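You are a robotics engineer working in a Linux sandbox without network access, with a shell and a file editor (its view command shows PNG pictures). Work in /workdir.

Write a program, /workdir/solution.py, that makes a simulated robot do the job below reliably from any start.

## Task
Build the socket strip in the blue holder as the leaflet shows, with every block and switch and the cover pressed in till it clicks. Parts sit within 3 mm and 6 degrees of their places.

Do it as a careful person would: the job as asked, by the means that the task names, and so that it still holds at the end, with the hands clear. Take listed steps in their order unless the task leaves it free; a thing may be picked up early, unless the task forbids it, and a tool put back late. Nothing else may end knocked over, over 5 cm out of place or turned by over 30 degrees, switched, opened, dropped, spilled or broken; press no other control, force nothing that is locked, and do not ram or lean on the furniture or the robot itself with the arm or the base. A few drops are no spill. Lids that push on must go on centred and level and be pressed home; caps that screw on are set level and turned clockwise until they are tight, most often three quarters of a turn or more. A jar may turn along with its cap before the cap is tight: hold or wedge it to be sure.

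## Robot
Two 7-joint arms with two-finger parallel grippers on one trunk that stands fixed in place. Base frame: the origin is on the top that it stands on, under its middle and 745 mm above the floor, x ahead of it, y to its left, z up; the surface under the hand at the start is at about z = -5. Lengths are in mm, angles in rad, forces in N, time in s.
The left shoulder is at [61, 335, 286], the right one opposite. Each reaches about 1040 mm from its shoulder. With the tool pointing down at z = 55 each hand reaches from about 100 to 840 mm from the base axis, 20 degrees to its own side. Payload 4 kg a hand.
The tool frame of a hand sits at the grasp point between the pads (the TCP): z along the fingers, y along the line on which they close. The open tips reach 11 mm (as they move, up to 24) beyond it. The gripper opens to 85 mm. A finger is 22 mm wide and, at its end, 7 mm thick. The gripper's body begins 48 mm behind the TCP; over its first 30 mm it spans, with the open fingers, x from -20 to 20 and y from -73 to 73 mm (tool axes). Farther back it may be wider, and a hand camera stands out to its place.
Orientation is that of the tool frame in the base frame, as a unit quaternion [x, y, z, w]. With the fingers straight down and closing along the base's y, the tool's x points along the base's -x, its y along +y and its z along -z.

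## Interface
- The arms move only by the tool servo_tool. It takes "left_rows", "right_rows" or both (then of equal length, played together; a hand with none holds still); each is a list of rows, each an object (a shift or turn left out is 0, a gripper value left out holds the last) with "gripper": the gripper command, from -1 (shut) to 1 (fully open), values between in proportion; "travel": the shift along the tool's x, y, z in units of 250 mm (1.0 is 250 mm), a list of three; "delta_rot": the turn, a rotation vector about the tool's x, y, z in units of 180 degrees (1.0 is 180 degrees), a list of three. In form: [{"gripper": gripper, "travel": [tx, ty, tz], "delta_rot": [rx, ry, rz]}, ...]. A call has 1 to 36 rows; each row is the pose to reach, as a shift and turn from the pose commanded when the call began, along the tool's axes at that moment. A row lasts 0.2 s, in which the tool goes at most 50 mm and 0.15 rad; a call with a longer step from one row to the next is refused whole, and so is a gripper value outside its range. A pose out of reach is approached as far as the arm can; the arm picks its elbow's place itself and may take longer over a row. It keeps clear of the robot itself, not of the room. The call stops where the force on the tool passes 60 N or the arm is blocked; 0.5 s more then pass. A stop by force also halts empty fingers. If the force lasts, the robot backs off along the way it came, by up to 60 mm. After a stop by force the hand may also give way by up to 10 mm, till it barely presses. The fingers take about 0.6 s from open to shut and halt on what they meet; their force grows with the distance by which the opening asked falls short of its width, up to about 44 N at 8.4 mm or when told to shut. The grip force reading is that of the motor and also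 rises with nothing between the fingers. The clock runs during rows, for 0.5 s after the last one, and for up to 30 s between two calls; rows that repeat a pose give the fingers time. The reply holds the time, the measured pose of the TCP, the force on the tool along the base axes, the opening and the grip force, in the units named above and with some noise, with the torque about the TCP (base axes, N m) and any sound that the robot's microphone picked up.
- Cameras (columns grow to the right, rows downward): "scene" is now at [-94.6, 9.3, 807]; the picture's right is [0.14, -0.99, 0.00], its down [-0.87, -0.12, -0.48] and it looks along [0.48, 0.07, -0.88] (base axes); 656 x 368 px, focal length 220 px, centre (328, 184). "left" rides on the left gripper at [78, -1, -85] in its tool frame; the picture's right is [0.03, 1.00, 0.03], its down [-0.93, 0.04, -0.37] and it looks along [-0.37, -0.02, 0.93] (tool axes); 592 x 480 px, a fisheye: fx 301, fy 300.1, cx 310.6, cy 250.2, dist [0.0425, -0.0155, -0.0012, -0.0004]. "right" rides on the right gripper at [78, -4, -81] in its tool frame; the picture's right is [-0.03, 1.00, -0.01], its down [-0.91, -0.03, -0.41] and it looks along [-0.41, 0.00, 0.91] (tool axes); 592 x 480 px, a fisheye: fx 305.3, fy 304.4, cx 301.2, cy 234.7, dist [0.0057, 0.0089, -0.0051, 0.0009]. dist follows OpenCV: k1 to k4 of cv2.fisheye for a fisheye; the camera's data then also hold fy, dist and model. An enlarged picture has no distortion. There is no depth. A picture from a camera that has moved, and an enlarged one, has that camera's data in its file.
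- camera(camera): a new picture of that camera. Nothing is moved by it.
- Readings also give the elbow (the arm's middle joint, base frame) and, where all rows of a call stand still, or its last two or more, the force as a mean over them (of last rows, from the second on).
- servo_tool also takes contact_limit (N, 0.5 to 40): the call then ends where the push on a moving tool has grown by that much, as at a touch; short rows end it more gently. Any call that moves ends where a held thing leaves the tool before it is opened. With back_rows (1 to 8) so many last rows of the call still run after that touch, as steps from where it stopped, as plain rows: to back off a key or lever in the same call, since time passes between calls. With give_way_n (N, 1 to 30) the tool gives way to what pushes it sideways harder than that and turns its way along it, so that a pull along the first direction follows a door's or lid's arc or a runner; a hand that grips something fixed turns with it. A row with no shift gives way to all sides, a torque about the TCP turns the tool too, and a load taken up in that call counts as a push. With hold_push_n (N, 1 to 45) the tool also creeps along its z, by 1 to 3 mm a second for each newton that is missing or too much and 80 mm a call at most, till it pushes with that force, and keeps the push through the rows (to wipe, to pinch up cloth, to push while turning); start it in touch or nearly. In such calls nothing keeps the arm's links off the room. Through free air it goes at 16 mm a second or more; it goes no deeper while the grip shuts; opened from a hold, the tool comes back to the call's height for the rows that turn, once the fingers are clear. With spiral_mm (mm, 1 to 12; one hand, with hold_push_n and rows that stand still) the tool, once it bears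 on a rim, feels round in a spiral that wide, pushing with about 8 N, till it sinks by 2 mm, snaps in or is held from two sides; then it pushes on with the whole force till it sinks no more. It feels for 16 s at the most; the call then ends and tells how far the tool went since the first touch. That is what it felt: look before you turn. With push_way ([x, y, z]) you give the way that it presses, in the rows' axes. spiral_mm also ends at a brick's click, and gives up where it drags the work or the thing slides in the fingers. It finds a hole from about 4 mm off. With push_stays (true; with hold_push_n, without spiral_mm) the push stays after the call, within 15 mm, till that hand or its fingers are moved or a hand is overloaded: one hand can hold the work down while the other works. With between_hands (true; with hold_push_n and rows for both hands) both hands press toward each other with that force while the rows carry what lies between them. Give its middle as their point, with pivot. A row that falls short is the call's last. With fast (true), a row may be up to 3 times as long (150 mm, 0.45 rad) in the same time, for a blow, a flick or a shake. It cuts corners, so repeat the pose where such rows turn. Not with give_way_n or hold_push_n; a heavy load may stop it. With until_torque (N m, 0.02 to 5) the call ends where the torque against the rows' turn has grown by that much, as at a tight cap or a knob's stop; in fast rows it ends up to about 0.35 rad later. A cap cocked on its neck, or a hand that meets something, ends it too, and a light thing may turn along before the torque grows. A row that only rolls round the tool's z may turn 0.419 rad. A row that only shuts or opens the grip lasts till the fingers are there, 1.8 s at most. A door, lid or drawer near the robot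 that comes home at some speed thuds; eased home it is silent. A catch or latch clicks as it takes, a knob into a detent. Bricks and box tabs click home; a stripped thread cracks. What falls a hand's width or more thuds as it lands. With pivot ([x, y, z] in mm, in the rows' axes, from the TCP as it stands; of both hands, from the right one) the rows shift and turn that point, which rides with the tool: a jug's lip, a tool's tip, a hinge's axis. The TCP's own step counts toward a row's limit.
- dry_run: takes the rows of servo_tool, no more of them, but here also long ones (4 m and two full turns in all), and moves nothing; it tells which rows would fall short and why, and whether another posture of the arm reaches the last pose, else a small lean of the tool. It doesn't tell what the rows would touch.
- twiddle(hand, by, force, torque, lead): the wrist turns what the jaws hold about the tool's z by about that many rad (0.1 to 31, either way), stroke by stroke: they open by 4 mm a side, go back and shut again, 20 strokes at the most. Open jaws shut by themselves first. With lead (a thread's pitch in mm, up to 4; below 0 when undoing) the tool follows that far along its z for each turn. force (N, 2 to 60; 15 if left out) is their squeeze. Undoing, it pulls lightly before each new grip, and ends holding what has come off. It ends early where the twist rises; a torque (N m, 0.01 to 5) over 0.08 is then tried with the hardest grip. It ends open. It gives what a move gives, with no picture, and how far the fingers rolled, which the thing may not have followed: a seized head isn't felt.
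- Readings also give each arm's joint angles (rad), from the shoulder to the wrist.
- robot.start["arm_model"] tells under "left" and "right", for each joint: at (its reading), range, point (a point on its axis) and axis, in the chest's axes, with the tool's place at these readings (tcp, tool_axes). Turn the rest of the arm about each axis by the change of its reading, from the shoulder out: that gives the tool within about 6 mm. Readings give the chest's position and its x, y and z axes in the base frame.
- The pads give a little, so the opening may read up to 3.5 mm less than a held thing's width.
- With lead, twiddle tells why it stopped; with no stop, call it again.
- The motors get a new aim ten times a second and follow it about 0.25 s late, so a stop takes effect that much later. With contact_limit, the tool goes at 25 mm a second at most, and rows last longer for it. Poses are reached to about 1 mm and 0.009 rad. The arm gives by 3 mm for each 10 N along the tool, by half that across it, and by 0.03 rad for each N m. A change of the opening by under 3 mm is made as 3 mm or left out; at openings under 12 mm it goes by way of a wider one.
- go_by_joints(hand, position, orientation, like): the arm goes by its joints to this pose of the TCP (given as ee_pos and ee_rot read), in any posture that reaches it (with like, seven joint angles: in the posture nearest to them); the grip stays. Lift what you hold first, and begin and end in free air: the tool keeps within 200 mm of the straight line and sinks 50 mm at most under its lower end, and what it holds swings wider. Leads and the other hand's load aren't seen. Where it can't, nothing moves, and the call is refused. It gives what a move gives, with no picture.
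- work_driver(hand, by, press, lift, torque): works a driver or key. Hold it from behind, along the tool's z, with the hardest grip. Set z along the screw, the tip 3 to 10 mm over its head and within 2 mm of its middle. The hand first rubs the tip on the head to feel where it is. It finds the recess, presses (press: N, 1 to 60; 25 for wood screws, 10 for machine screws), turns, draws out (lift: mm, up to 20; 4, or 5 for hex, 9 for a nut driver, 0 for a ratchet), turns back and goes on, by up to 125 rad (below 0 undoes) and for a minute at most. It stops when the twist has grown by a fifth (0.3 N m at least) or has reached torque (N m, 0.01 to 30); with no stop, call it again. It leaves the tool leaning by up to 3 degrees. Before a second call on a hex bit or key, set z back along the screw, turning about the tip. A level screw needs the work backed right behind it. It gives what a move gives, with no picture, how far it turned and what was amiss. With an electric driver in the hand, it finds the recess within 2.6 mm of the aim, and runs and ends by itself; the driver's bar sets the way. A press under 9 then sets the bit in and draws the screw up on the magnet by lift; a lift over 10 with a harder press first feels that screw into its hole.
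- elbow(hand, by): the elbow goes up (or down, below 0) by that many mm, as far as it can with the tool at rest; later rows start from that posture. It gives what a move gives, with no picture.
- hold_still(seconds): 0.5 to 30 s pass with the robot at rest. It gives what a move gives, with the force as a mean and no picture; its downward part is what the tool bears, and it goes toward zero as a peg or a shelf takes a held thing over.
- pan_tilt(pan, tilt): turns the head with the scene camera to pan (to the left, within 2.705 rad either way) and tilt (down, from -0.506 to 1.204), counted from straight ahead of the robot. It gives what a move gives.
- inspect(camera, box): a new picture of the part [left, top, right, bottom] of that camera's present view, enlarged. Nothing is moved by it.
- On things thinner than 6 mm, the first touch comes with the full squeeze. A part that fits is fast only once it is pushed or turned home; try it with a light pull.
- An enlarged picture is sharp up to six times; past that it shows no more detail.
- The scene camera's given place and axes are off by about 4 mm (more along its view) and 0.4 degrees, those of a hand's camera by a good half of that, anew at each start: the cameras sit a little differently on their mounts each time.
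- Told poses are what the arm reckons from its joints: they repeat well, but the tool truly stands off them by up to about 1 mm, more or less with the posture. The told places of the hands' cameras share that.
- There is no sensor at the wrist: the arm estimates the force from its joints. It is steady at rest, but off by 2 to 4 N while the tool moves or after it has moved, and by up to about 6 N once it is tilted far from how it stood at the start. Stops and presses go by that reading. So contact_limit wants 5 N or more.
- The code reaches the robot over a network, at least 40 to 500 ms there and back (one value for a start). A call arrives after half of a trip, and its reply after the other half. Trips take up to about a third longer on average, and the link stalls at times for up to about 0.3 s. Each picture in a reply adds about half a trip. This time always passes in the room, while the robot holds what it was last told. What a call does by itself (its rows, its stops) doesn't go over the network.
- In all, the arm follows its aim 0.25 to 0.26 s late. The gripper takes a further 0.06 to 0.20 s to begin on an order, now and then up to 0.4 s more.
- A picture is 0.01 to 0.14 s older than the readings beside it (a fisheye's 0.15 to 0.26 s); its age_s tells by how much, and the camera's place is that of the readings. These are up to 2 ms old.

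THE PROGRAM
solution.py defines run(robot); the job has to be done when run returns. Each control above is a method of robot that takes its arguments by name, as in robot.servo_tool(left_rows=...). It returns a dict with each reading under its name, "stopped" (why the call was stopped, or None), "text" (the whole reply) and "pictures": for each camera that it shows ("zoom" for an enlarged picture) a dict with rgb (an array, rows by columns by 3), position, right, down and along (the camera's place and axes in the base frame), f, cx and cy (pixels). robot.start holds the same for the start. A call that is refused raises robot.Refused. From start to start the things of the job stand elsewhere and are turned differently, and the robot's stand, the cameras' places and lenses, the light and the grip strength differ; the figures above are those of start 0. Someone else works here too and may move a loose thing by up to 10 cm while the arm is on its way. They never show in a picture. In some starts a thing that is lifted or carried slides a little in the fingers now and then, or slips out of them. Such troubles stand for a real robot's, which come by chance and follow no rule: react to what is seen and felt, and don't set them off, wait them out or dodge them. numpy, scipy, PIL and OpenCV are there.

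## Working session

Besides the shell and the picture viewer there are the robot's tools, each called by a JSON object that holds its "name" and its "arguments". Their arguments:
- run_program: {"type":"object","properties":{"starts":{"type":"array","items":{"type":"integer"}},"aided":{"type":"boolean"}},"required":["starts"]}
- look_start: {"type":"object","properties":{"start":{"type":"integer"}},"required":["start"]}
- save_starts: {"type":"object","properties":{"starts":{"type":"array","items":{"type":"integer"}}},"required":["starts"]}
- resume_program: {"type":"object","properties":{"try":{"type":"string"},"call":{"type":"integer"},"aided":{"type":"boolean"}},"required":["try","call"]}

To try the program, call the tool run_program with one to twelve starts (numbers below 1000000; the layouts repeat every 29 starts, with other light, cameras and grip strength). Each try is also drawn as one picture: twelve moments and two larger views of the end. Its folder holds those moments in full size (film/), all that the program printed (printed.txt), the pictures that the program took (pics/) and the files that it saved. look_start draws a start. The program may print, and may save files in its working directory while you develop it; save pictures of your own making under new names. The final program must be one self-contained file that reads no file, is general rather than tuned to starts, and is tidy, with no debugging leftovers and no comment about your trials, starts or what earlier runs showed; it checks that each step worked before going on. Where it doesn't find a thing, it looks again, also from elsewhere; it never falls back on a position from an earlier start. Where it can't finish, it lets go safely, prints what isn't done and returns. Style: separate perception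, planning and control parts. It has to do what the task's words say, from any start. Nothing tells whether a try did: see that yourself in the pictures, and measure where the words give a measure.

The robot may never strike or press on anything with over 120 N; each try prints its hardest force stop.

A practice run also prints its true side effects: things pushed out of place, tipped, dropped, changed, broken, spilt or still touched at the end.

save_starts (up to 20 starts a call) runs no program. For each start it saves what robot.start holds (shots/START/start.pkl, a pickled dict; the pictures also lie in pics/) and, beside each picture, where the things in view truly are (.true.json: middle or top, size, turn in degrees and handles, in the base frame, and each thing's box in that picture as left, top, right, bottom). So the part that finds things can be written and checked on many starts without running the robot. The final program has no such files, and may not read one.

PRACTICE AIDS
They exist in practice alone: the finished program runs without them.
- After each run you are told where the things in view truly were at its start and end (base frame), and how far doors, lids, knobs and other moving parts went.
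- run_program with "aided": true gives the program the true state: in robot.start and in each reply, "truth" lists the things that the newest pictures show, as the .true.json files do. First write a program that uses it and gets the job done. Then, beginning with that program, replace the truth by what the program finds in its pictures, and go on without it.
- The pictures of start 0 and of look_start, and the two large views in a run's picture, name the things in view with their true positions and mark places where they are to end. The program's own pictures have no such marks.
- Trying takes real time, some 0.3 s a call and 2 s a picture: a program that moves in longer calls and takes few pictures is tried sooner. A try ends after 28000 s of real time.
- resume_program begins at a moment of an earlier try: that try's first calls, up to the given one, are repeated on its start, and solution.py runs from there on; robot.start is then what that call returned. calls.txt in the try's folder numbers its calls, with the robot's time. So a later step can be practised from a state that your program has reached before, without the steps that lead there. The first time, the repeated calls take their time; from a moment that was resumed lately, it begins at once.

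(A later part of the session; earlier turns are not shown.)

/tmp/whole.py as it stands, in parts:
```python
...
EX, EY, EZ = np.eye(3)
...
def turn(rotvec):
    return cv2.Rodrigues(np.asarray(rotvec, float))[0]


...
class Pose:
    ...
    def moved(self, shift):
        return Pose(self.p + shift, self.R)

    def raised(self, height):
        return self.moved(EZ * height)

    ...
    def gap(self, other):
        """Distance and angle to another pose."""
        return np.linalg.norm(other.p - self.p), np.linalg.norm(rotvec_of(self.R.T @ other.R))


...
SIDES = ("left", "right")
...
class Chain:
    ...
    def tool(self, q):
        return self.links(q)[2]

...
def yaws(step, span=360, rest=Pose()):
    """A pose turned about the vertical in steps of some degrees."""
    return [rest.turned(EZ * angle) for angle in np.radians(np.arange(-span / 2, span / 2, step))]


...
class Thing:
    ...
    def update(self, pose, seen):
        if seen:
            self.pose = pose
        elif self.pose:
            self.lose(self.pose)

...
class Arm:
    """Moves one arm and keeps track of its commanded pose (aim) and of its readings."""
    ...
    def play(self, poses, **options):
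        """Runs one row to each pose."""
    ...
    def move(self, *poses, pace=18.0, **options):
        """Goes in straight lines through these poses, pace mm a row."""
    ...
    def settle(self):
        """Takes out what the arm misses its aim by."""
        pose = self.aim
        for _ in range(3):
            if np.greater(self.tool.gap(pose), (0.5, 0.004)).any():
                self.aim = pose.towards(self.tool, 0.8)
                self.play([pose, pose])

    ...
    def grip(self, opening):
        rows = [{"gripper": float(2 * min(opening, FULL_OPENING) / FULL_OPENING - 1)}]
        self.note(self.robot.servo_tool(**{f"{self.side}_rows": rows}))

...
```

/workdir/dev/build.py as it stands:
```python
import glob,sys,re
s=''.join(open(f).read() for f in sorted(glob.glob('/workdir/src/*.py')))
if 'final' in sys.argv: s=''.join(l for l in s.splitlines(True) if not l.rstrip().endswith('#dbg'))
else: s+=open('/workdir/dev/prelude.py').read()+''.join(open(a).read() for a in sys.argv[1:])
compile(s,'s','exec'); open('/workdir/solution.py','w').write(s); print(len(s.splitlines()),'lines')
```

{"name": "resume_program", "arguments": {"try": "029_start66", "call": 467, "aided": true}}

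```text
start 66: the program ran to its end; ended at 902 s after 0 calls; force stops 0; side effects: none; picture: runs/033_start66/film.png
truly, at the start (base frame, mm): brass contact rail middle [299.0, 250.0, 7.0], turned -94.0 degrees; brass contact rail middle [331.0, 248.0, 7.0], turned -94.0 degrees; mains connector middle [157.0, -152.0, 4.0], turned 134.0 degrees; fuse carrier middle [80.0, -106.0, 0.0], turned -34.0 degrees; overload breaker middle [195.0, -43.0, 3.0], turned 21.0 degrees; pilot lamp middle [204.0, 34.0, 0.0], turned -23.0 degrees; red rocker switch middle [487.0, -170.0, 1.0], turned 26.0 degrees; outlet block middle [214.0, 492.0, 10.0], turned -115.0 degrees; yellow rocker switch middle [124.0, -250.0, 1.0], turned -94.0 degrees; outlet block middle [356.0, 10.0, 10.0], turned 55.0 degrees; green rocker switch middle [104.0, 48.0, 1.0], turned 101.0 degrees; outlet block middle [283.0, -14.0, 10.0], turned 178.0 degrees; blue rocker switch middle [310.0, -92.0, 1.0], turned 11.0 degrees; outlet block middle [284.0, -163.0, 10.0], turned 113.0 degrees; charger block middle [354.0, -190.0, 3.0], turned -123.0 degrees; socket strip cover middle [420.0, 235.0, 10.0], turned -98.0 degrees
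truly, at the end (base frame, mm): brass contact rail middle [249.0, 254.0, 11.0], turned -94.0 degrees; brass contact rail middle [207.0, 257.0, 11.0], turned -94.0 degrees; mains connector middle [239.0, 411.0, 18.0], turned -94.0 degrees; fuse carrier middle [238.0, 391.0, 17.0], turned 86.0 degrees; overload breaker middle [236.0, 372.0, 19.0], turned 86.0 degrees; pilot lamp middle [236.0, 349.0, 17.0], turned 110.0 degrees; red rocker switch middle [487.0, -170.0, 1.0], turned 26.0 degrees; outlet block middle [214.0, 492.0, 10.0], turned -115.0 degrees; yellow rocker switch middle [124.0, -250.0, 1.0], turned -94.0 degrees; outlet block middle [356.0, 10.0, 10.0], turned 55.0 degrees; green rocker switch middle [104.0, 48.0, 1.0], turned 101.0 degrees; outlet block middle [283.0, -14.0, 10.0], turned 178.0 degrees; blue rocker switch middle [310.0, -92.0, 1.0], turned 11.0 degrees; outlet block middle [284.0, -163.0, 10.0], turned 113.0 degrees; charger block middle [354.0, -190.0, 3.0], turned -123.0 degrees; socket strip cover middle [420.0, 235.0, 10.0], turned -98.0 degrees
902.4 [228.4, 355.1, 107.4] [243.0, -558.0, 346.1] [([236.0, 349.0, 17.0], 90)] None
```

{"name": "resume_program", "arguments": {"try": "029_start66", "call": 461, "aided": true}}

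```text
start 66: the program ran to its end; ended at 884 s after 0 calls; force stops 0; side effects: the hand isn't clear of ps rail1; picture: runs/034_start66/film.png
truly, at the start (base frame, mm): brass contact rail middle [299.0, 250.0, 7.0], turned -94.0 degrees; brass contact rail middle [331.0, 248.0, 7.0], turned -94.0 degrees; mains connector middle [157.0, -152.0, 4.0], turned 134.0 degrees; fuse carrier middle [80.0, -106.0, 0.0], turned -34.0 degrees; overload breaker middle [195.0, -43.0, 3.0], turned 21.0 degrees; pilot lamp middle [204.0, 34.0, 0.0], turned -23.0 degrees; red rocker switch middle [487.0, -170.0, 1.0], turned 26.0 degrees; outlet block middle [214.0, 492.0, 10.0], turned -115.0 degrees; yellow rocker switch middle [124.0, -250.0, 1.0], turned -94.0 degrees; outlet block middle [356.0, 10.0, 10.0], turned 55.0 degrees; green rocker switch middle [104.0, 48.0, 1.0], turned 101.0 degrees; outlet block middle [283.0, -14.0, 10.0], turned 178.0 degrees; blue rocker switch middle [310.0, -92.0, 1.0], turned 11.0 degrees; outlet block middle [284.0, -163.0, 10.0], turned 113.0 degrees; charger block middle [354.0, -190.0, 3.0], turned -123.0 degrees; socket strip cover middle [420.0, 235.0, 10.0], turned -98.0 degrees
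truly, at the end (base frame, mm): brass contact rail middle [249.0, 254.0, 11.0], turned -94.0 degrees; brass contact rail middle [207.0, 257.0, 11.0], turned -94.0 degrees; mains connector middle [239.0, 411.0, 18.0], turned -94.0 degrees; fuse carrier middle [238.0, 391.0, 17.0], turned 86.0 degrees; overload breaker middle [236.0, 372.0, 19.0], turned 86.0 degrees; pilot lamp middle [236.0, 349.0, 17.0], turned 110.0 degrees; red rocker switch middle [487.0, -170.0, 1.0], turned 26.0 degrees; outlet block middle [214.0, 492.0, 10.0], turned -115.0 degrees; yellow rocker switch middle [124.0, -250.0, 1.0], turned -94.0 degrees; outlet block middle [356.0, 10.0, 10.0], turned 55.0 degrees; green rocker switch middle [104.0, 48.0, 1.0], turned 101.0 degrees; outlet block middle [283.0, -14.0, 10.0], turned 178.0 degrees; blue rocker switch middle [310.0, -92.0, 1.0], turned 11.0 degrees; charger block middle [354.0, -190.0, 3.0], turned -123.0 degrees; socket strip cover middle [420.0, 235.0, 10.0], turned -98.0 degrees; socket strip base middle [228.0, 256.0, 4.0], turned -94.0 degrees
884.4 [180.3, 590.9, 335.9] [234.5, 355.5, 60.5] [([236.0, 349.0, 17.0], 90)] None
```

```bash
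cd /workdir && cat > dev/exp_rel.py <<'E'

def run(robot):
    side = min(SIDES, key=lambda s: robot.start[f'{s}_ee_pos'][2])
    arm = Arm(robot, side); t0 = arm.tool; last = {}
    note = arm.note
    def show(r):
        note(r); last.update(r)
    def state():
        t = [t for t in last['truth'] if 'lamp' in t['name']][0]
        return f"{arm.tool.p[2]-t0.p[2]:.1f} F{last[f'{side}_wrist_force'][2]} z{t['centre'][2]:.0f} t{t['tilt']}", t['tilt']
    arm.note = show; rng = np.random.default_rng(0)
    for k in range(32):
        off = turn(EZ * k * 2.4) @ EX * (1.0 if k % 16 < 8 else 1.5)
        arm.move(t0.moved(off)); arm.move(arm.aim.raised(-9), pace=2.0); a = state()[0]
        if k < 16: arm.move(arm.tool.raised(0.5 * (arm.tool.p[2] - arm.aim.p[2])), pace=1.0)
        b = state()[0]
        arm.grip(21.3); c, tilt = state()
        print(k, off[:2].round(1), a, '|', b, '|', c)
        if tilt > 20: break
        arm.move(t0.raised(-4)); arm.settle(); arm.grip(0); arm.move(t0)
E
python dev/build.py dev/exp_rel.py
```

```text
2246 lines
```

{"name": "resume_program", "arguments": {"try": "029_start66", "call": 459, "aided": true}}

```text
start 66: the program ran to its end; ended at 888 s after 5 calls; force stops 0; side effects: the hand isn't clear of ps breaker2; picture: runs/035_start66/film.png
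truly, at the start (base frame, mm): brass contact rail middle [299.0, 250.0, 7.0], turned -94.0 degrees; brass contact rail middle [331.0, 248.0, 7.0], turned -94.0 degrees; mains connector middle [157.0, -152.0, 4.0], turned 134.0 degrees; fuse carrier middle [80.0, -106.0, 0.0], turned -34.0 degrees; overload breaker middle [195.0, -43.0, 3.0], turned 21.0 degrees; pilot lamp middle [204.0, 34.0, 0.0], turned -23.0 degrees; red rocker switch middle [487.0, -170.0, 1.0], turned 26.0 degrees; outlet block middle [214.0, 492.0, 10.0], turned -115.0 degrees; yellow rocker switch middle [124.0, -250.0, 1.0], turned -94.0 degrees; outlet block middle [356.0, 10.0, 10.0], turned 55.0 degrees; green rocker switch middle [104.0, 48.0, 1.0], turned 101.0 degrees; outlet block middle [283.0, -14.0, 10.0], turned 178.0 degrees; blue rocker switch middle [310.0, -92.0, 1.0], turned 11.0 degrees; outlet block middle [284.0, -163.0, 10.0], turned 113.0 degrees; charger block middle [354.0, -190.0, 3.0], turned -123.0 degrees; socket strip cover middle [420.0, 235.0, 10.0], turned -98.0 degrees
truly, at the end (base frame, mm): brass contact rail middle [249.0, 254.0, 11.0], turned -94.0 degrees; brass contact rail middle [207.0, 257.0, 11.0], turned -94.0 degrees; mains connector middle [239.0, 411.0, 18.0], turned -94.0 degrees; fuse carrier middle [238.0, 391.0, 17.0], turned 86.0 degrees; overload breaker middle [236.0, 372.0, 19.0], turned 86.0 degrees; pilot lamp middle [239.0, 348.0, 21.0], turned 80.0 degrees; red rocker switch middle [487.0, -170.0, 1.0], turned 26.0 degrees; outlet block middle [214.0, 492.0, 10.0], turned -115.0 degrees; yellow rocker switch middle [124.0, -250.0, 1.0], turned -94.0 degrees; outlet block middle [356.0, 10.0, 10.0], turned 55.0 degrees;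 green rocker switch middle [104.0, 48.0, 1.0], turned 101.0 degrees; outlet block middle [283.0, -14.0, 10.0], turned 178.0 degrees; blue rocker switch middle [310.0, -92.0, 1.0], turned 11.0 degrees; charger block middle [354.0, -190.0, 3.0], turned -123.0 degrees; socket strip cover middle [420.0, 235.0, 10.0], turned -98.0 degrees; socket strip base middle [228.0, 256.0, 4.0], turned -94.0 degrees
0 [1. 0.] -4.3 F5.5 z26 t1 | -1.5 F-0.9 z29 t1 | -1.8 F-0.2 z21 t72
```

```bash
cd /workdir && cat > dev/exp_rel.py <<'E'

def run(robot):
    side = min(SIDES, key=lambda s: robot.start[f'{s}_ee_pos'][2])
    arm = Arm(robot, side); t0 = arm.tool; last = {}
    note = arm.note
    def show(r):
        note(r); last.update(r)
    def state():
        t = [t for t in last['truth'] if 'lamp' in t['name']][0]
        return f"{(arm.tool.p-t0.p).round(1)} F{last[f'{side}_wrist_force'][2]} z{t['centre'][2]:.0f} t{t['tilt']}", t['tilt']
    arm.note = show; rng = np.random.default_rng(0)
    for k in range(20):
        off = turn(EZ * k * 2.4) @ EX * (1.0 if k < 12 else 1.5)
        arm.move(t0.moved(off)); arm.move(arm.aim.raised(-9), pace=2.0); a = state()[0]
        for _ in range(3):
            if arm.tool.gap(arm.aim)[0] > 0.6: arm.move(arm.tool)
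        b = state()[0]
        arm.grip(21.3); c, tilt = state()
        print(k, off[:2].round(1), a, '|', b, '|', c[c.index('z'):])
        if tilt > 20: break
        arm.move(t0.raised(-4)); arm.settle(); arm.grip(0); arm.move(t0)
E
python dev/build.py dev/exp_rel.py
```

```text
2247 lines
```

{"name": "resume_program", "arguments": {"try": "029_start66", "call": 459, "aided": true}}

```text
start 66: the program ran to its end; ended at 886 s after 5 calls; force stops 0; side effects: the hand isn't clear of ps rail1; picture: runs/036_start66/film.png
truly, at the start (base frame, mm): brass contact rail middle [299.0, 250.0, 7.0], turned -94.0 degrees; brass contact rail middle [331.0, 248.0, 7.0], turned -94.0 degrees; mains connector middle [157.0, -152.0, 4.0], turned 134.0 degrees; fuse carrier middle [80.0, -106.0, 0.0], turned -34.0 degrees; overload breaker middle [195.0, -43.0, 3.0], turned 21.0 degrees; pilot lamp middle [204.0, 34.0, 0.0], turned -23.0 degrees; red rocker switch middle [487.0, -170.0, 1.0], turned 26.0 degrees; outlet block middle [214.0, 492.0, 10.0], turned -115.0 degrees; yellow rocker switch middle [124.0, -250.0, 1.0], turned -94.0 degrees; outlet block middle [356.0, 10.0, 10.0], turned 55.0 degrees; green rocker switch middle [104.0, 48.0, 1.0], turned 101.0 degrees; outlet block middle [283.0, -14.0, 10.0], turned 178.0 degrees; blue rocker switch middle [310.0, -92.0, 1.0], turned 11.0 degrees; outlet block middle [284.0, -163.0, 10.0], turned 113.0 degrees; charger block middle [354.0, -190.0, 3.0], turned -123.0 degrees; socket strip cover middle [420.0, 235.0, 10.0], turned -98.0 degrees
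truly, at the end (base frame, mm): brass contact rail middle [250.0, 254.0, 11.0], turned -94.0 degrees; brass contact rail middle [207.0, 257.0, 11.0], turned -94.0 degrees; mains connector middle [239.0, 411.0, 18.0], turned -94.0 degrees; fuse carrier middle [238.0, 391.0, 17.0], turned 86.0 degrees; overload breaker middle [237.0, 372.0, 19.0], turned 86.0 degrees; pilot lamp middle [237.0, 338.0, 17.0], turned 73.0 degrees; red rocker switch middle [487.0, -170.0, 1.0], turned 26.0 degrees; outlet block middle [214.0, 492.0, 10.0], turned -115.0 degrees; yellow rocker switch middle [124.0, -250.0, 1.0], turned -94.0 degrees; outlet block middle [356.0, 10.0, 10.0], turned 55.0 degrees; green rocker switch middle [104.0, 48.0, 1.0], turned 101.0 degrees; outlet block middle [283.0, -14.0, 10.0], turned 178.0 degrees; blue rocker switch middle [310.0, -92.0, 1.0], turned 11.0 degrees; charger block middle [354.0, -190.0, 3.0], turned -123.0 degrees; socket strip cover middle [420.0, 235.0, 10.0], turned -98.0 degrees; socket strip base middle [228.0, 256.0, 4.0], turned -94.0 degrees
0 [1. 0.] [ 1.3  0.3 -4.6] F5.4 z26 t1 | [ 1.4  0.3 -4.6] F1.1 z26 t1 | z17 t90
```

```bash
cd /workdir && cat > dev/exp_rel.py <<'E'

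def run(robot):
    side = min(SIDES, key=lambda s: robot.start[f'{s}_ee_pos'][2])
    arm = Arm(robot, side); t0 = arm.tool; last = {}
    note = arm.note
    def show(r):
        note(r); last.update(r)
    def state():
        t = [t for t in last['truth'] if 'lamp' in t['name']][0]
        return f"{(arm.tool.p-t0.p).round(1)} F{last[f'{side}_wrist_force'][2]:.0f} z{t['centre'][2]:.0f} t{t['tilt']}", t['tilt']
    arm.note = show; rng = np.random.default_rng(0)
    for k in range(20):
        off = turn(EZ * k * 2.4) @ EX * (1.0 if k < 12 else 1.5)
        arm.move(t0.moved(off)); arm.move(arm.aim.raised(-11), pace=2.0); a = state()[0]
        arm.play([arm.aim.moved(w(EX * r)) for r in (1.5, 0.8) for w in yaws(45)] + [arm.aim]); a2 = state()[0]
        for share in ((1, 1, 0),) * 2 + ((1, 1, 1),) * 3:
            d = (arm.tool.p - arm.aim.p) * share
            if np.linalg.norm(d) > 0.5: arm.move(arm.aim.moved(d))
        b = state()[0]
        arm.grip(21.3); c, tilt = state()
        print(k, off[:2].round(1), a, '|', a2, '|', b, '|', c[c.index('z'):])
        if tilt > 20: break
        arm.move(t0.raised(-4)); arm.settle(); arm.grip(0); arm.move(t0)
E
python dev/build.py dev/exp_rel.py
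```

```text
2249 lines
```

{"name": "resume_program", "arguments": {"try": "029_start66", "call": 459, "aided": true}}

```text
start 66: the program ran to its end; ended at 905 s after 17 calls; force stops 0; side effects: the hand isn't clear of ps rail1; picture: runs/037_start66/film.png
truly, at the start (base frame, mm): brass contact rail middle [299.0, 250.0, 7.0], turned -94.0 degrees; brass contact rail middle [331.0, 248.0, 7.0], turned -94.0 degrees; mains connector middle [157.0, -152.0, 4.0], turned 134.0 degrees; fuse carrier middle [80.0, -106.0, 0.0], turned -34.0 degrees; overload breaker middle [195.0, -43.0, 3.0], turned 21.0 degrees; pilot lamp middle [204.0, 34.0, 0.0], turned -23.0 degrees; red rocker switch middle [487.0, -170.0, 1.0], turned 26.0 degrees; outlet block middle [214.0, 492.0, 10.0], turned -115.0 degrees; yellow rocker switch middle [124.0, -250.0, 1.0], turned -94.0 degrees; outlet block middle [356.0, 10.0, 10.0], turned 55.0 degrees; green rocker switch middle [104.0, 48.0, 1.0], turned 101.0 degrees; outlet block middle [283.0, -14.0, 10.0], turned 178.0 degrees; blue rocker switch middle [310.0, -92.0, 1.0], turned 11.0 degrees; outlet block middle [284.0, -163.0, 10.0], turned 113.0 degrees; charger block middle [354.0, -190.0, 3.0], turned -123.0 degrees; socket strip cover middle [420.0, 235.0, 10.0], turned -98.0 degrees
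truly, at the end (base frame, mm): brass contact rail middle [249.0, 254.0, 11.0], turned -94.0 degrees; brass contact rail middle [207.0, 257.0, 11.0], turned -94.0 degrees; mains connector middle [239.0, 411.0, 18.0], turned -94.0 degrees; fuse carrier middle [238.0, 391.0, 18.0], turned 86.0 degrees; overload breaker middle [236.0, 372.0, 19.0], turned 86.0 degrees; pilot lamp middle [227.0, 355.0, 18.0], turned 86.0 degrees; red rocker switch middle [487.0, -170.0, 1.0], turned 26.0 degrees; outlet block middle [214.0, 492.0, 10.0], turned -115.0 degrees; yellow rocker switch middle [124.0, -250.0, 1.0], turned -94.0 degrees; outlet block middle [356.0, 10.0, 10.0], turned 55.0 degrees; green rocker switch middle [104.0, 48.0, 1.0], turned 101.0 degrees; outlet block middle [283.0, -14.0, 10.0], turned 178.0 degrees; blue rocker switch middle [310.0, -92.0, 1.0], turned 11.0 degrees; charger block middle [354.0, -190.0, 3.0], turned -123.0 degrees; socket strip cover middle [420.0, 235.0, 10.0], turned -98.0 degrees; socket strip base middle [228.0, 256.0, 4.0], turned -94.0 degrees
0 [1. 0.] [ 1.5  0.6 -4.3] F8 z26 t1 | [ 1.4  0.2 -4.7] F8 z26 t1 | [ 1.5  0.2 -4.6] F1 z26 t1 | z26 t13
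1 [-0.7  0.7] [-0.6  0.3 -7. ] F5 z19 t55 | [-0.2  1.5 -7.1] F5 z19 t55 | [-0.1  1.6 -7.1] F3 z18 t55 | z18 t55
```

```bash
cd /workdir && cat > dev/exp_rel.py <<'E'

def run(robot):
    side = min(SIDES, key=lambda s: robot.start[f'{s}_ee_pos'][2])
    arm = Arm(robot, side); t0 = arm.tool; last = {}
    note = arm.note
    def show(r):
        note(r); last.update(r)
    def state():
        t = [t for t in last['truth'] if 'lamp' in t['name']][0]
        return f"{(arm.tool.p-t0.p).round(1)} F{last[f'{side}_wrist_force'][2]:.0f} z{t['centre'][2]:.0f} t{t['tilt']} {arm.clicked}", t['tilt']
    arm.note = show
    arm.move(t0.moved((-1, 0, 0))); arm.settle(); arm.move(arm.aim.raised(-8), pace=2.0); print(state())
    for _ in range(3): arm.move(arm.tool); print(state())
    arm.grip(21.3); print(state())
    t0 = t0.moved((-1.25, -3.5, 0))
    arm.move(t0.raised(-4)); arm.settle(); arm.grip(0); arm.move(t0); print(state())
    for k in range(6):
        off = turn(EZ * k * 2.4) @ EX * 2.0; arm.clicked = False
        arm.move(t0.moved(off)); arm.settle(); arm.move(arm.aim.raised(-8), pace=2.0); print(k, off[:2].round(1), state())
        with suppress(Setback): arm.play([arm.aim] * 2, hold_push_n=35.0, spiral_mm=3.0, push_way=(-arm.aim.R[2]).tolist())
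        print('  ', state(), last['text'][:230])
        arm.aim = arm.tool
        with suppress(Setback): arm.move(arm.aim.raised(5), pace=2.); print('  up5', state())
        with suppress(Setback): arm.move(arm.aim.raised(35), pace=2.)
        print('  up', state())
        arm.aim = arm.tool
        if state()[1] > 10 or 'z1' in state()[0]: break
E
python dev/build.py dev/exp_rel.py
```

```text
2253 lines
```

{"name": "resume_program", "arguments": {"try": "029_start66", "call": 459, "aided": true}}

```text
start 66: the program ran to its end; ended at 1029 s after 55 calls; force stops 0; side effects: none; picture: runs/038_start66/film.png
truly, at the start (base frame, mm): brass contact rail middle [299.0, 250.0, 7.0], turned -94.0 degrees; brass contact rail middle [331.0, 248.0, 7.0], turned -94.0 degrees; mains connector middle [157.0, -152.0, 4.0], turned 134.0 degrees; fuse carrier middle [80.0, -106.0, 0.0], turned -34.0 degrees; overload breaker middle [195.0, -43.0, 3.0], turned 21.0 degrees; pilot lamp middle [204.0, 34.0, 0.0], turned -23.0 degrees; red rocker switch middle [487.0, -170.0, 1.0], turned 26.0 degrees; outlet block middle [214.0, 492.0, 10.0], turned -115.0 degrees; yellow rocker switch middle [124.0, -250.0, 1.0], turned -94.0 degrees; outlet block middle [356.0, 10.0, 10.0], turned 55.0 degrees; green rocker switch middle [104.0, 48.0, 1.0], turned 101.0 degrees; outlet block middle [283.0, -14.0, 10.0], turned 178.0 degrees; blue rocker switch middle [310.0, -92.0, 1.0], turned 11.0 degrees; outlet block middle [284.0, -163.0, 10.0], turned 113.0 degrees; charger block middle [354.0, -190.0, 3.0], turned -123.0 degrees; socket strip cover middle [420.0, 235.0, 10.0], turned -98.0 degrees
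truly, at the end (base frame, mm): brass contact rail middle [235.0, 255.0, 12.0], turned -95.0 degrees; brass contact rail middle [193.0, 259.0, 17.0], turned -95.0 degrees; mains connector middle [228.0, 412.0, 21.0], turned -95.0 degrees; fuse carrier middle [226.0, 391.0, 21.0], turned 85.0 degrees; overload breaker middle [225.0, 374.0, 22.0], turned 86.0 degrees; pilot lamp middle [224.0, 355.0, 20.0], turned 88.0 degrees; red rocker switch middle [487.0, -170.0, 1.0], turned 26.0 degrees; outlet block middle [214.0, 492.0, 10.0], turned -115.0 degrees; yellow rocker switch middle [124.0, -250.0, 1.0], turned -94.0 degrees; outlet block middle [356.0, 10.0, 10.0], turned 55.0 degrees; green rocker switch middle [104.0, 48.0, 1.0], turned 101.0 degrees; outlet block middle [283.0, -14.0, 10.0], turned 178.0 degrees; blue rocker switch middle [310.0, -92.0, 1.0], turned 11.0 degrees; charger block middle [354.0, -190.0, 3.0], turned -123.0 degrees; socket strip cover middle [420.0, 235.0, 10.0], turned -98.0 degrees; socket strip base middle [213.0, 257.0, 8.0], turned -95.0 degrees
4)
   ('[  1.1  -0.2 -14.1] F2 z18 t4 True', 4) time: 904.3
left_ee_pos: [180.3, 590.9, 335.9]
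left_ee_rot: [0.98, 0.04, 0.118, 0.152]
left_wrist_force: [1.3, 1.4, 0.2]
left_mean force: [1.23, 1.6, 0.14]
left_wrist_torque: [-0.09, 0.11, -0.09]
left_width: 21.2
left_gripper_forc
  up5 ('[  0.7   0.5 -10.2] F-3 z22 t4 True', 4)
  up ('[ 0.3  1.  25.8] F-4 z58 t4 True', 4)
1 [-1.5  1.4] ('[-1.2  0.7 -7.7] F-1 z24 t6 False', 6)
   ('[ -1.2  -2.6 -11.6] F-1 z20 t1 False', 1) time: 923.8
left_ee_pos: [180.3, 590.9, 335.9]
left_ee_rot: [0.98, 0.04, 0.118, 0.152]
left_wrist_force: [1.1, 1.2, 0.3]
left_mean force: [1.19, 1.28, 0.12]
left_wrist_torque: [-0.03, 0.09, -0.08]
left_width: 21.2
left_gripper_for
  up5 ('[-0.9 -2.7 -6.6] F-3 z25 t1 False', 1)
  up ('[-0.8 -1.9 27.8] F-3 z60 t1 False', 1)
2 [ 0.2 -2. ] ('[ 0.7 -1.  -7. ] F0 z25 t3 False', 3)
   ('[-15.3   6.1  -3. ] F-0 z21 t9 False', 9) time: 949.0
left_ee_pos: [180.4, 590.9, 335.9]
left_ee_rot: [0.98, 0.04, 0.118, 0.152]
left_wrist_force: [0.9, 1.3, 0.8]
left_mean force: [1.15, 1.24, 0.4]
left_wrist_torque: [-0.03, 0.1, -0.06]
left_width: 21.2
left_gripper_force
  up5 ('[-15.7   5.9   2.2] F1 z21 t9 False', 9)
  up ('[-16.3   3.7  33.9] F-0 z21 t9 False', 9)
3 [1.2 1.6] ('[ 2.2  1.8 -3.9] F6 z21 t9 False', 9)
   ('[  7.2   2.  -11.3] F3 z20 t9 False', 9) time: 969.6
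left_ee_pos: [180.4, 590.9, 335.9]
left_ee_rot: [0.98, 0.04, 0.118, 0.152]
left_wrist_force: [0.8, 1.5, 0.5]
left_mean force: [0.86, 1.28, 0.71]
left_wrist_torque: [-0.07, 0.04, -0.09]
left_width: 21.2
left_gripper_for
  up5 ('[ 7.2  2.  -7. ] F-0 z20 t8 False', 8)
  up ('[ 7.6  2.4 28.3] F0 z20 t8 False', 8)
4 [-2.  -0.3] ('[-2.2 -0.2 -4.8] F6 z20 t8 False', 8)
   ('[-2.8  4.  -4.3] F8 z21 t11 False', 11) time: 995.2
left_ee_pos: [180.3, 590.9, 336.0]
left_ee_rot: [0.98, 0.04, 0.118, 0.152]
left_wrist_force: [0.7, 1.5, 0.6]
left_mean force: [0.7, 1.49, 0.6]
left_wrist_torque: [-0.09, 0.04, -0.09]
left_width: 21.2
left_gripper_force
  up5 ('[-2.8  3.8 -4. ] F3 z21 t10 False', 10)
  up ('[-3.6  3.9 29.4] F-0 z21 t9 False', 9)
5 [ 1.7 -1.1] ('[ 2.8 -1.5 -5.4] F4 z21 t9 False', 9)
   ('[  5.8   0.  -11.4] F9 z20 t9 False', 9) time: 1022.9
left_ee_pos: [180.3, 590.9, 336.0]
left_ee_rot: [0.98, 0.04, 0.118, 0.152]
left_wrist_force: [0.9, 1.6, 0.6]
left_mean force: [0.74, 1.54, 0.64]
left_wrist_torque: [-0.08, 0.07, -0.09]
left_width: 21.2
left_gripper_fo
  up5 ('[  5.8  -0.1 -11.2] F4 z20 t9 False', 9)
  up ('[ 5.6 -0.2 22.9] F-0 z20 t9 False', 9)
```

```bash
cd /workdir && head -8 runs/038_start66/printed.txt | cut -c1-100; cat dev/presses.py; python dev/presses.py 029 | cut -c1-200 | head -30; grep -n "def finger_boxes" -A22 src/15_robot.py
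```

```text
('[-0.6 -0.2 -5.2] F3 z25 t2 False', 2)
('[-0.5 -0.2 -5.1] F1 z26 t2 False', 2)
('[-0.5 -0.2 -5.1] F0 z26 t2 False', 2)
('[-0.5 -0.2 -5.1] F0 z26 t2 False', 2)
('[-0.6 -0.2 -5.2] F-0 z27 t3 False', 3)
('[-0.3  0.1  0. ] F-0 z31 t4 False', 4)
0 [2. 0.] ('[ 1.8  0.1 -3.8] F8 z27 t4 False', 4)
   ('[  1.1  -0.2 -14.1] F2 z18 t4 True', 4) time: 904.3
import re,glob,sys,numpy as np
from collections import defaultdict
G=defaultdict(list)
for f in sorted(glob.glob(f'/workdir/runs/{sys.argv[1]}_*/log.txt')):
    P=[]; part='base'
    for l in open(f):
        w=l.split('] ',1)[1] if '] ' in l else l
        if w.startswith('-- '): part=w.split()[-1]
        if w.startswith('press '): side=w.split()[1][0]+str(round(float(w.split()[2]))); P=[]; ev=''
        if w.startswith('EVENT') and 'stopped' in w: ev='!'
        m=re.match(r'push (\d+) \[(.*?)\] \[.*?\] (\w+)',w)
        if m: P.append((int(m[1]),float(m[2].split()[2]),m[3]=='True'))
        m=re.match(r'proud (\S+) from \[(.*?)\]',w)
        if m:
            z=float(m[2].split()[2]); G[part if 'part' in dir() else 'base'].append(f.split('start')[1].split('/')[0]+side+':'+'/'.join(f"{p[1]-z:.1f}{'*'*p[2]}" for p in P)+(ev and ev+m[1]))
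for k,v in G.items(): print(k,' '.join(v))
base 58l20:6.1/-1.3/-1.3 59l27:4.7/-1.8/-2.1 60l20:-1.0/-1.5/-1.6 61l20:7.5/0.2/-1.7 62l20:7.8/0.8/0.3 63l0:-0.1/-0.8/-1.1 64r14:1.4/-2.3/-2.6 65l7:1.8/1.6/1.4 66r0:-0.7/-1.1/-1.2 67l14:0.5/-1.7/-1.8 
rail 58l20:0.9/-0.4/-0.7/-0.7/-1.0 58l7:7.5/-0.8/-1.2/-1.2/-1.1 59l27:6.5/-0.4/-0.5/-0.6/-0.6 59l20:8.1/-0.1/-0.5/-0.5/-0.6 60l20:0.7/-0.4/-0.4/-0.7/-0.8 60l14:-0.0/-0.8/-0.8/-0.9/-1.0 61l20:7.1/-0.5/
mains 58l0:6.8/6.2/6.0/5.0/4.1/3.8/-0.3* 59l0:8.2/7.5/5.6/5.2/4.5/4.2/1.8/-0.2* 60l0:7.3/5.6/5.0/4.0/1.5/-0.2* 61l0:7.6/7.1/5.4/4.9/4.5/3.3/-0.3* 62l14:6.5/5.8/5.4/4.2/3.8/3.5/2.8/-1.4* 64l20:7.0/6.7/
fuse 58l0:7.3/6.0/5.7/4.6/4.1/0.8/-0.3* 59l0:8.0/5.8/5.0/4.5/1.2/-0.0* 60l0:5.2/4.6/3.8/-0.1* 61l0:7.6/6.0/5.1/4.6/4.2/3.7/-0.4* 62l14:8.5/6.0/5.0/4.0/3.4/2.9/-0.9* 64l27:6.7/5.6/4.9/4.4/0.2* 65l14:5.
breaker 58l0:7.2/5.1/3.8/-0.1* 59l7:7.3/5.7/4.8/4.4/3.8/-0.3* 60l0:6.1/4.2/0.3* 61l0:8.0/6.0/5.1/4.6/4.0/3.1/-0.7* 62l14:8.1/5.5/3.9/3.4/2.8/-1.3* 64l27:6.4/5.2/2.5/0.4* 65l14:5.6/4.2/3.0/-1.1* 66l14:
lamp 58l0:7.3/4.4/0.9* 59l7:8.5/4.7/1.1/-0.3* 60l0:5.9/4.5/3.9/-0.2* 61l0:7.4/4.7/3.5/-0.3* 62l14:7.8/5.5/4.0/3.0/2.2/-1.3* 64l27:7.1/5.4/4.3/0.4* 65l14:3.7/1.7/-1.1* 66l14:-1.1/-7.9/-8.0/-8.0/-8.0/-8
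outlet 58l7:6.7/6.4/5.8/4.9/4.1/3.2/-0.5* 58l7:8.1/6.1/5.1/4.4/3.7/3.4/-1.0* 58l14:9.0/6.0/5.1/4.2/3.5/-0.8* 58l7:7.5/6.1/5.0/4.3/3.6/3.2/-0.8* 59l20:8.1/5.4/4.0/1.4* 59l27:9.0/5.5/4.7/2.0/-0.3* 59l27
switch 58l0:7.7/6.4/6.0/4.5/3.4/-0.5* 58l7:7.1/5.2/4.3/3.3/-0.6* 58l14:7.0/6.2/5.0/4.5/3.8/0.7* 58l14:7.8/5.2/4.1/1.7/-0.8* 59l14:8.2/7.2/4.9/4.5/3.9/-0.8* 59l20:9.3/7.4/5.5/4.8/3.9/3.5/-0.6* 59l27:9.
charger 58l7:8.3/6.4/4.9/3.9/3.5/-0.4* 59r0:7.9/5.1/4.7/3.8/-0.1* 61l0:5.7/5.2/3.8/-0.2* 62l0:6.8/5.5/4.4/3.6/3.1/-0.9* 64l7:6.5/5.4/4.3/0.6* 65r0:4.2/3.5/-0.9* 67r0:8.2/5.7/5.5/5.3/4.2/0.3* 68l7:5.2/
cover 58l14:7.0/1.1/0.7/-0.2*!-0.19 59l27:7.9/1.2/1.1/-0.0* 61l14:9.6/1.4/0.9/0.7/0.6/-0.4* 62l20:9.3/2.3/0.1/-1.0* 64r14:3.1/1.5/1.2/0.5*!0.47 65l0:1.2/-0.3* 67l14:1.7/1.3/0.5*!0.48 68l14:6.6/0.5/0.3
24:def finger_boxes(opening):
25-    """Both fingers with their linkage, in the tool's frame."""
26-    half, tip = opening / 2, tip_reach(opening)
27-    pieces = [(PAD_HALF_WIDTH, half, half + PAD_THICKNESS, tip - PAD_LENGTH, tip),
28-              (8, half + PAD_THICKNESS, half + 14, tip - 22, tip - 3),
29-              (10, half + PAD_THICKNESS, half + 21, tip - 40, tip - 22),
30-              (20, half, half + 34, tip - 62, tip - 41),
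31-              (20, half, 64 + opening / 9, -95, -48 + opening / 8),
32-              (20, 0, half, -95, -48)]
33-    return [Box.between((-x, side * y0, z0), (x, side * y1, z1))
34-            for x, y0, y1, z0, z1 in pieces for side in (1, -1)]
35-
36-
37-def pad_edges(opening):
38-    """The edges of the finger pads as the hand's own camera sees them, in the tool's frame."""
39-    tip, x, lines = tip_reach(opening - 0.4), PAD_HALF_WIDTH, []
40-    for side in (1, -1):
41-        inner, seam, outer = side * (opening / 2 + np.array([0, PAD_RUBBER, PAD_THICKNESS]))
42-        lines += [((x, seam, tip - 35), (x, seam, tip - 6), EY * side),
43-                  ((x, outer, tip - 35), (x, outer, tip - 6), EY * 0),
44-                  ((-x, inner, tip - 34), (-x, inner, tip - 6), -EX),
45-                  ((x, inner + side, tip - PAD_LENGTH), (x, outer - side, tip - PAD_LENGTH), EZ),
46-                  ((-7, inner, tip), (7, inner, tip), EZ)]
```

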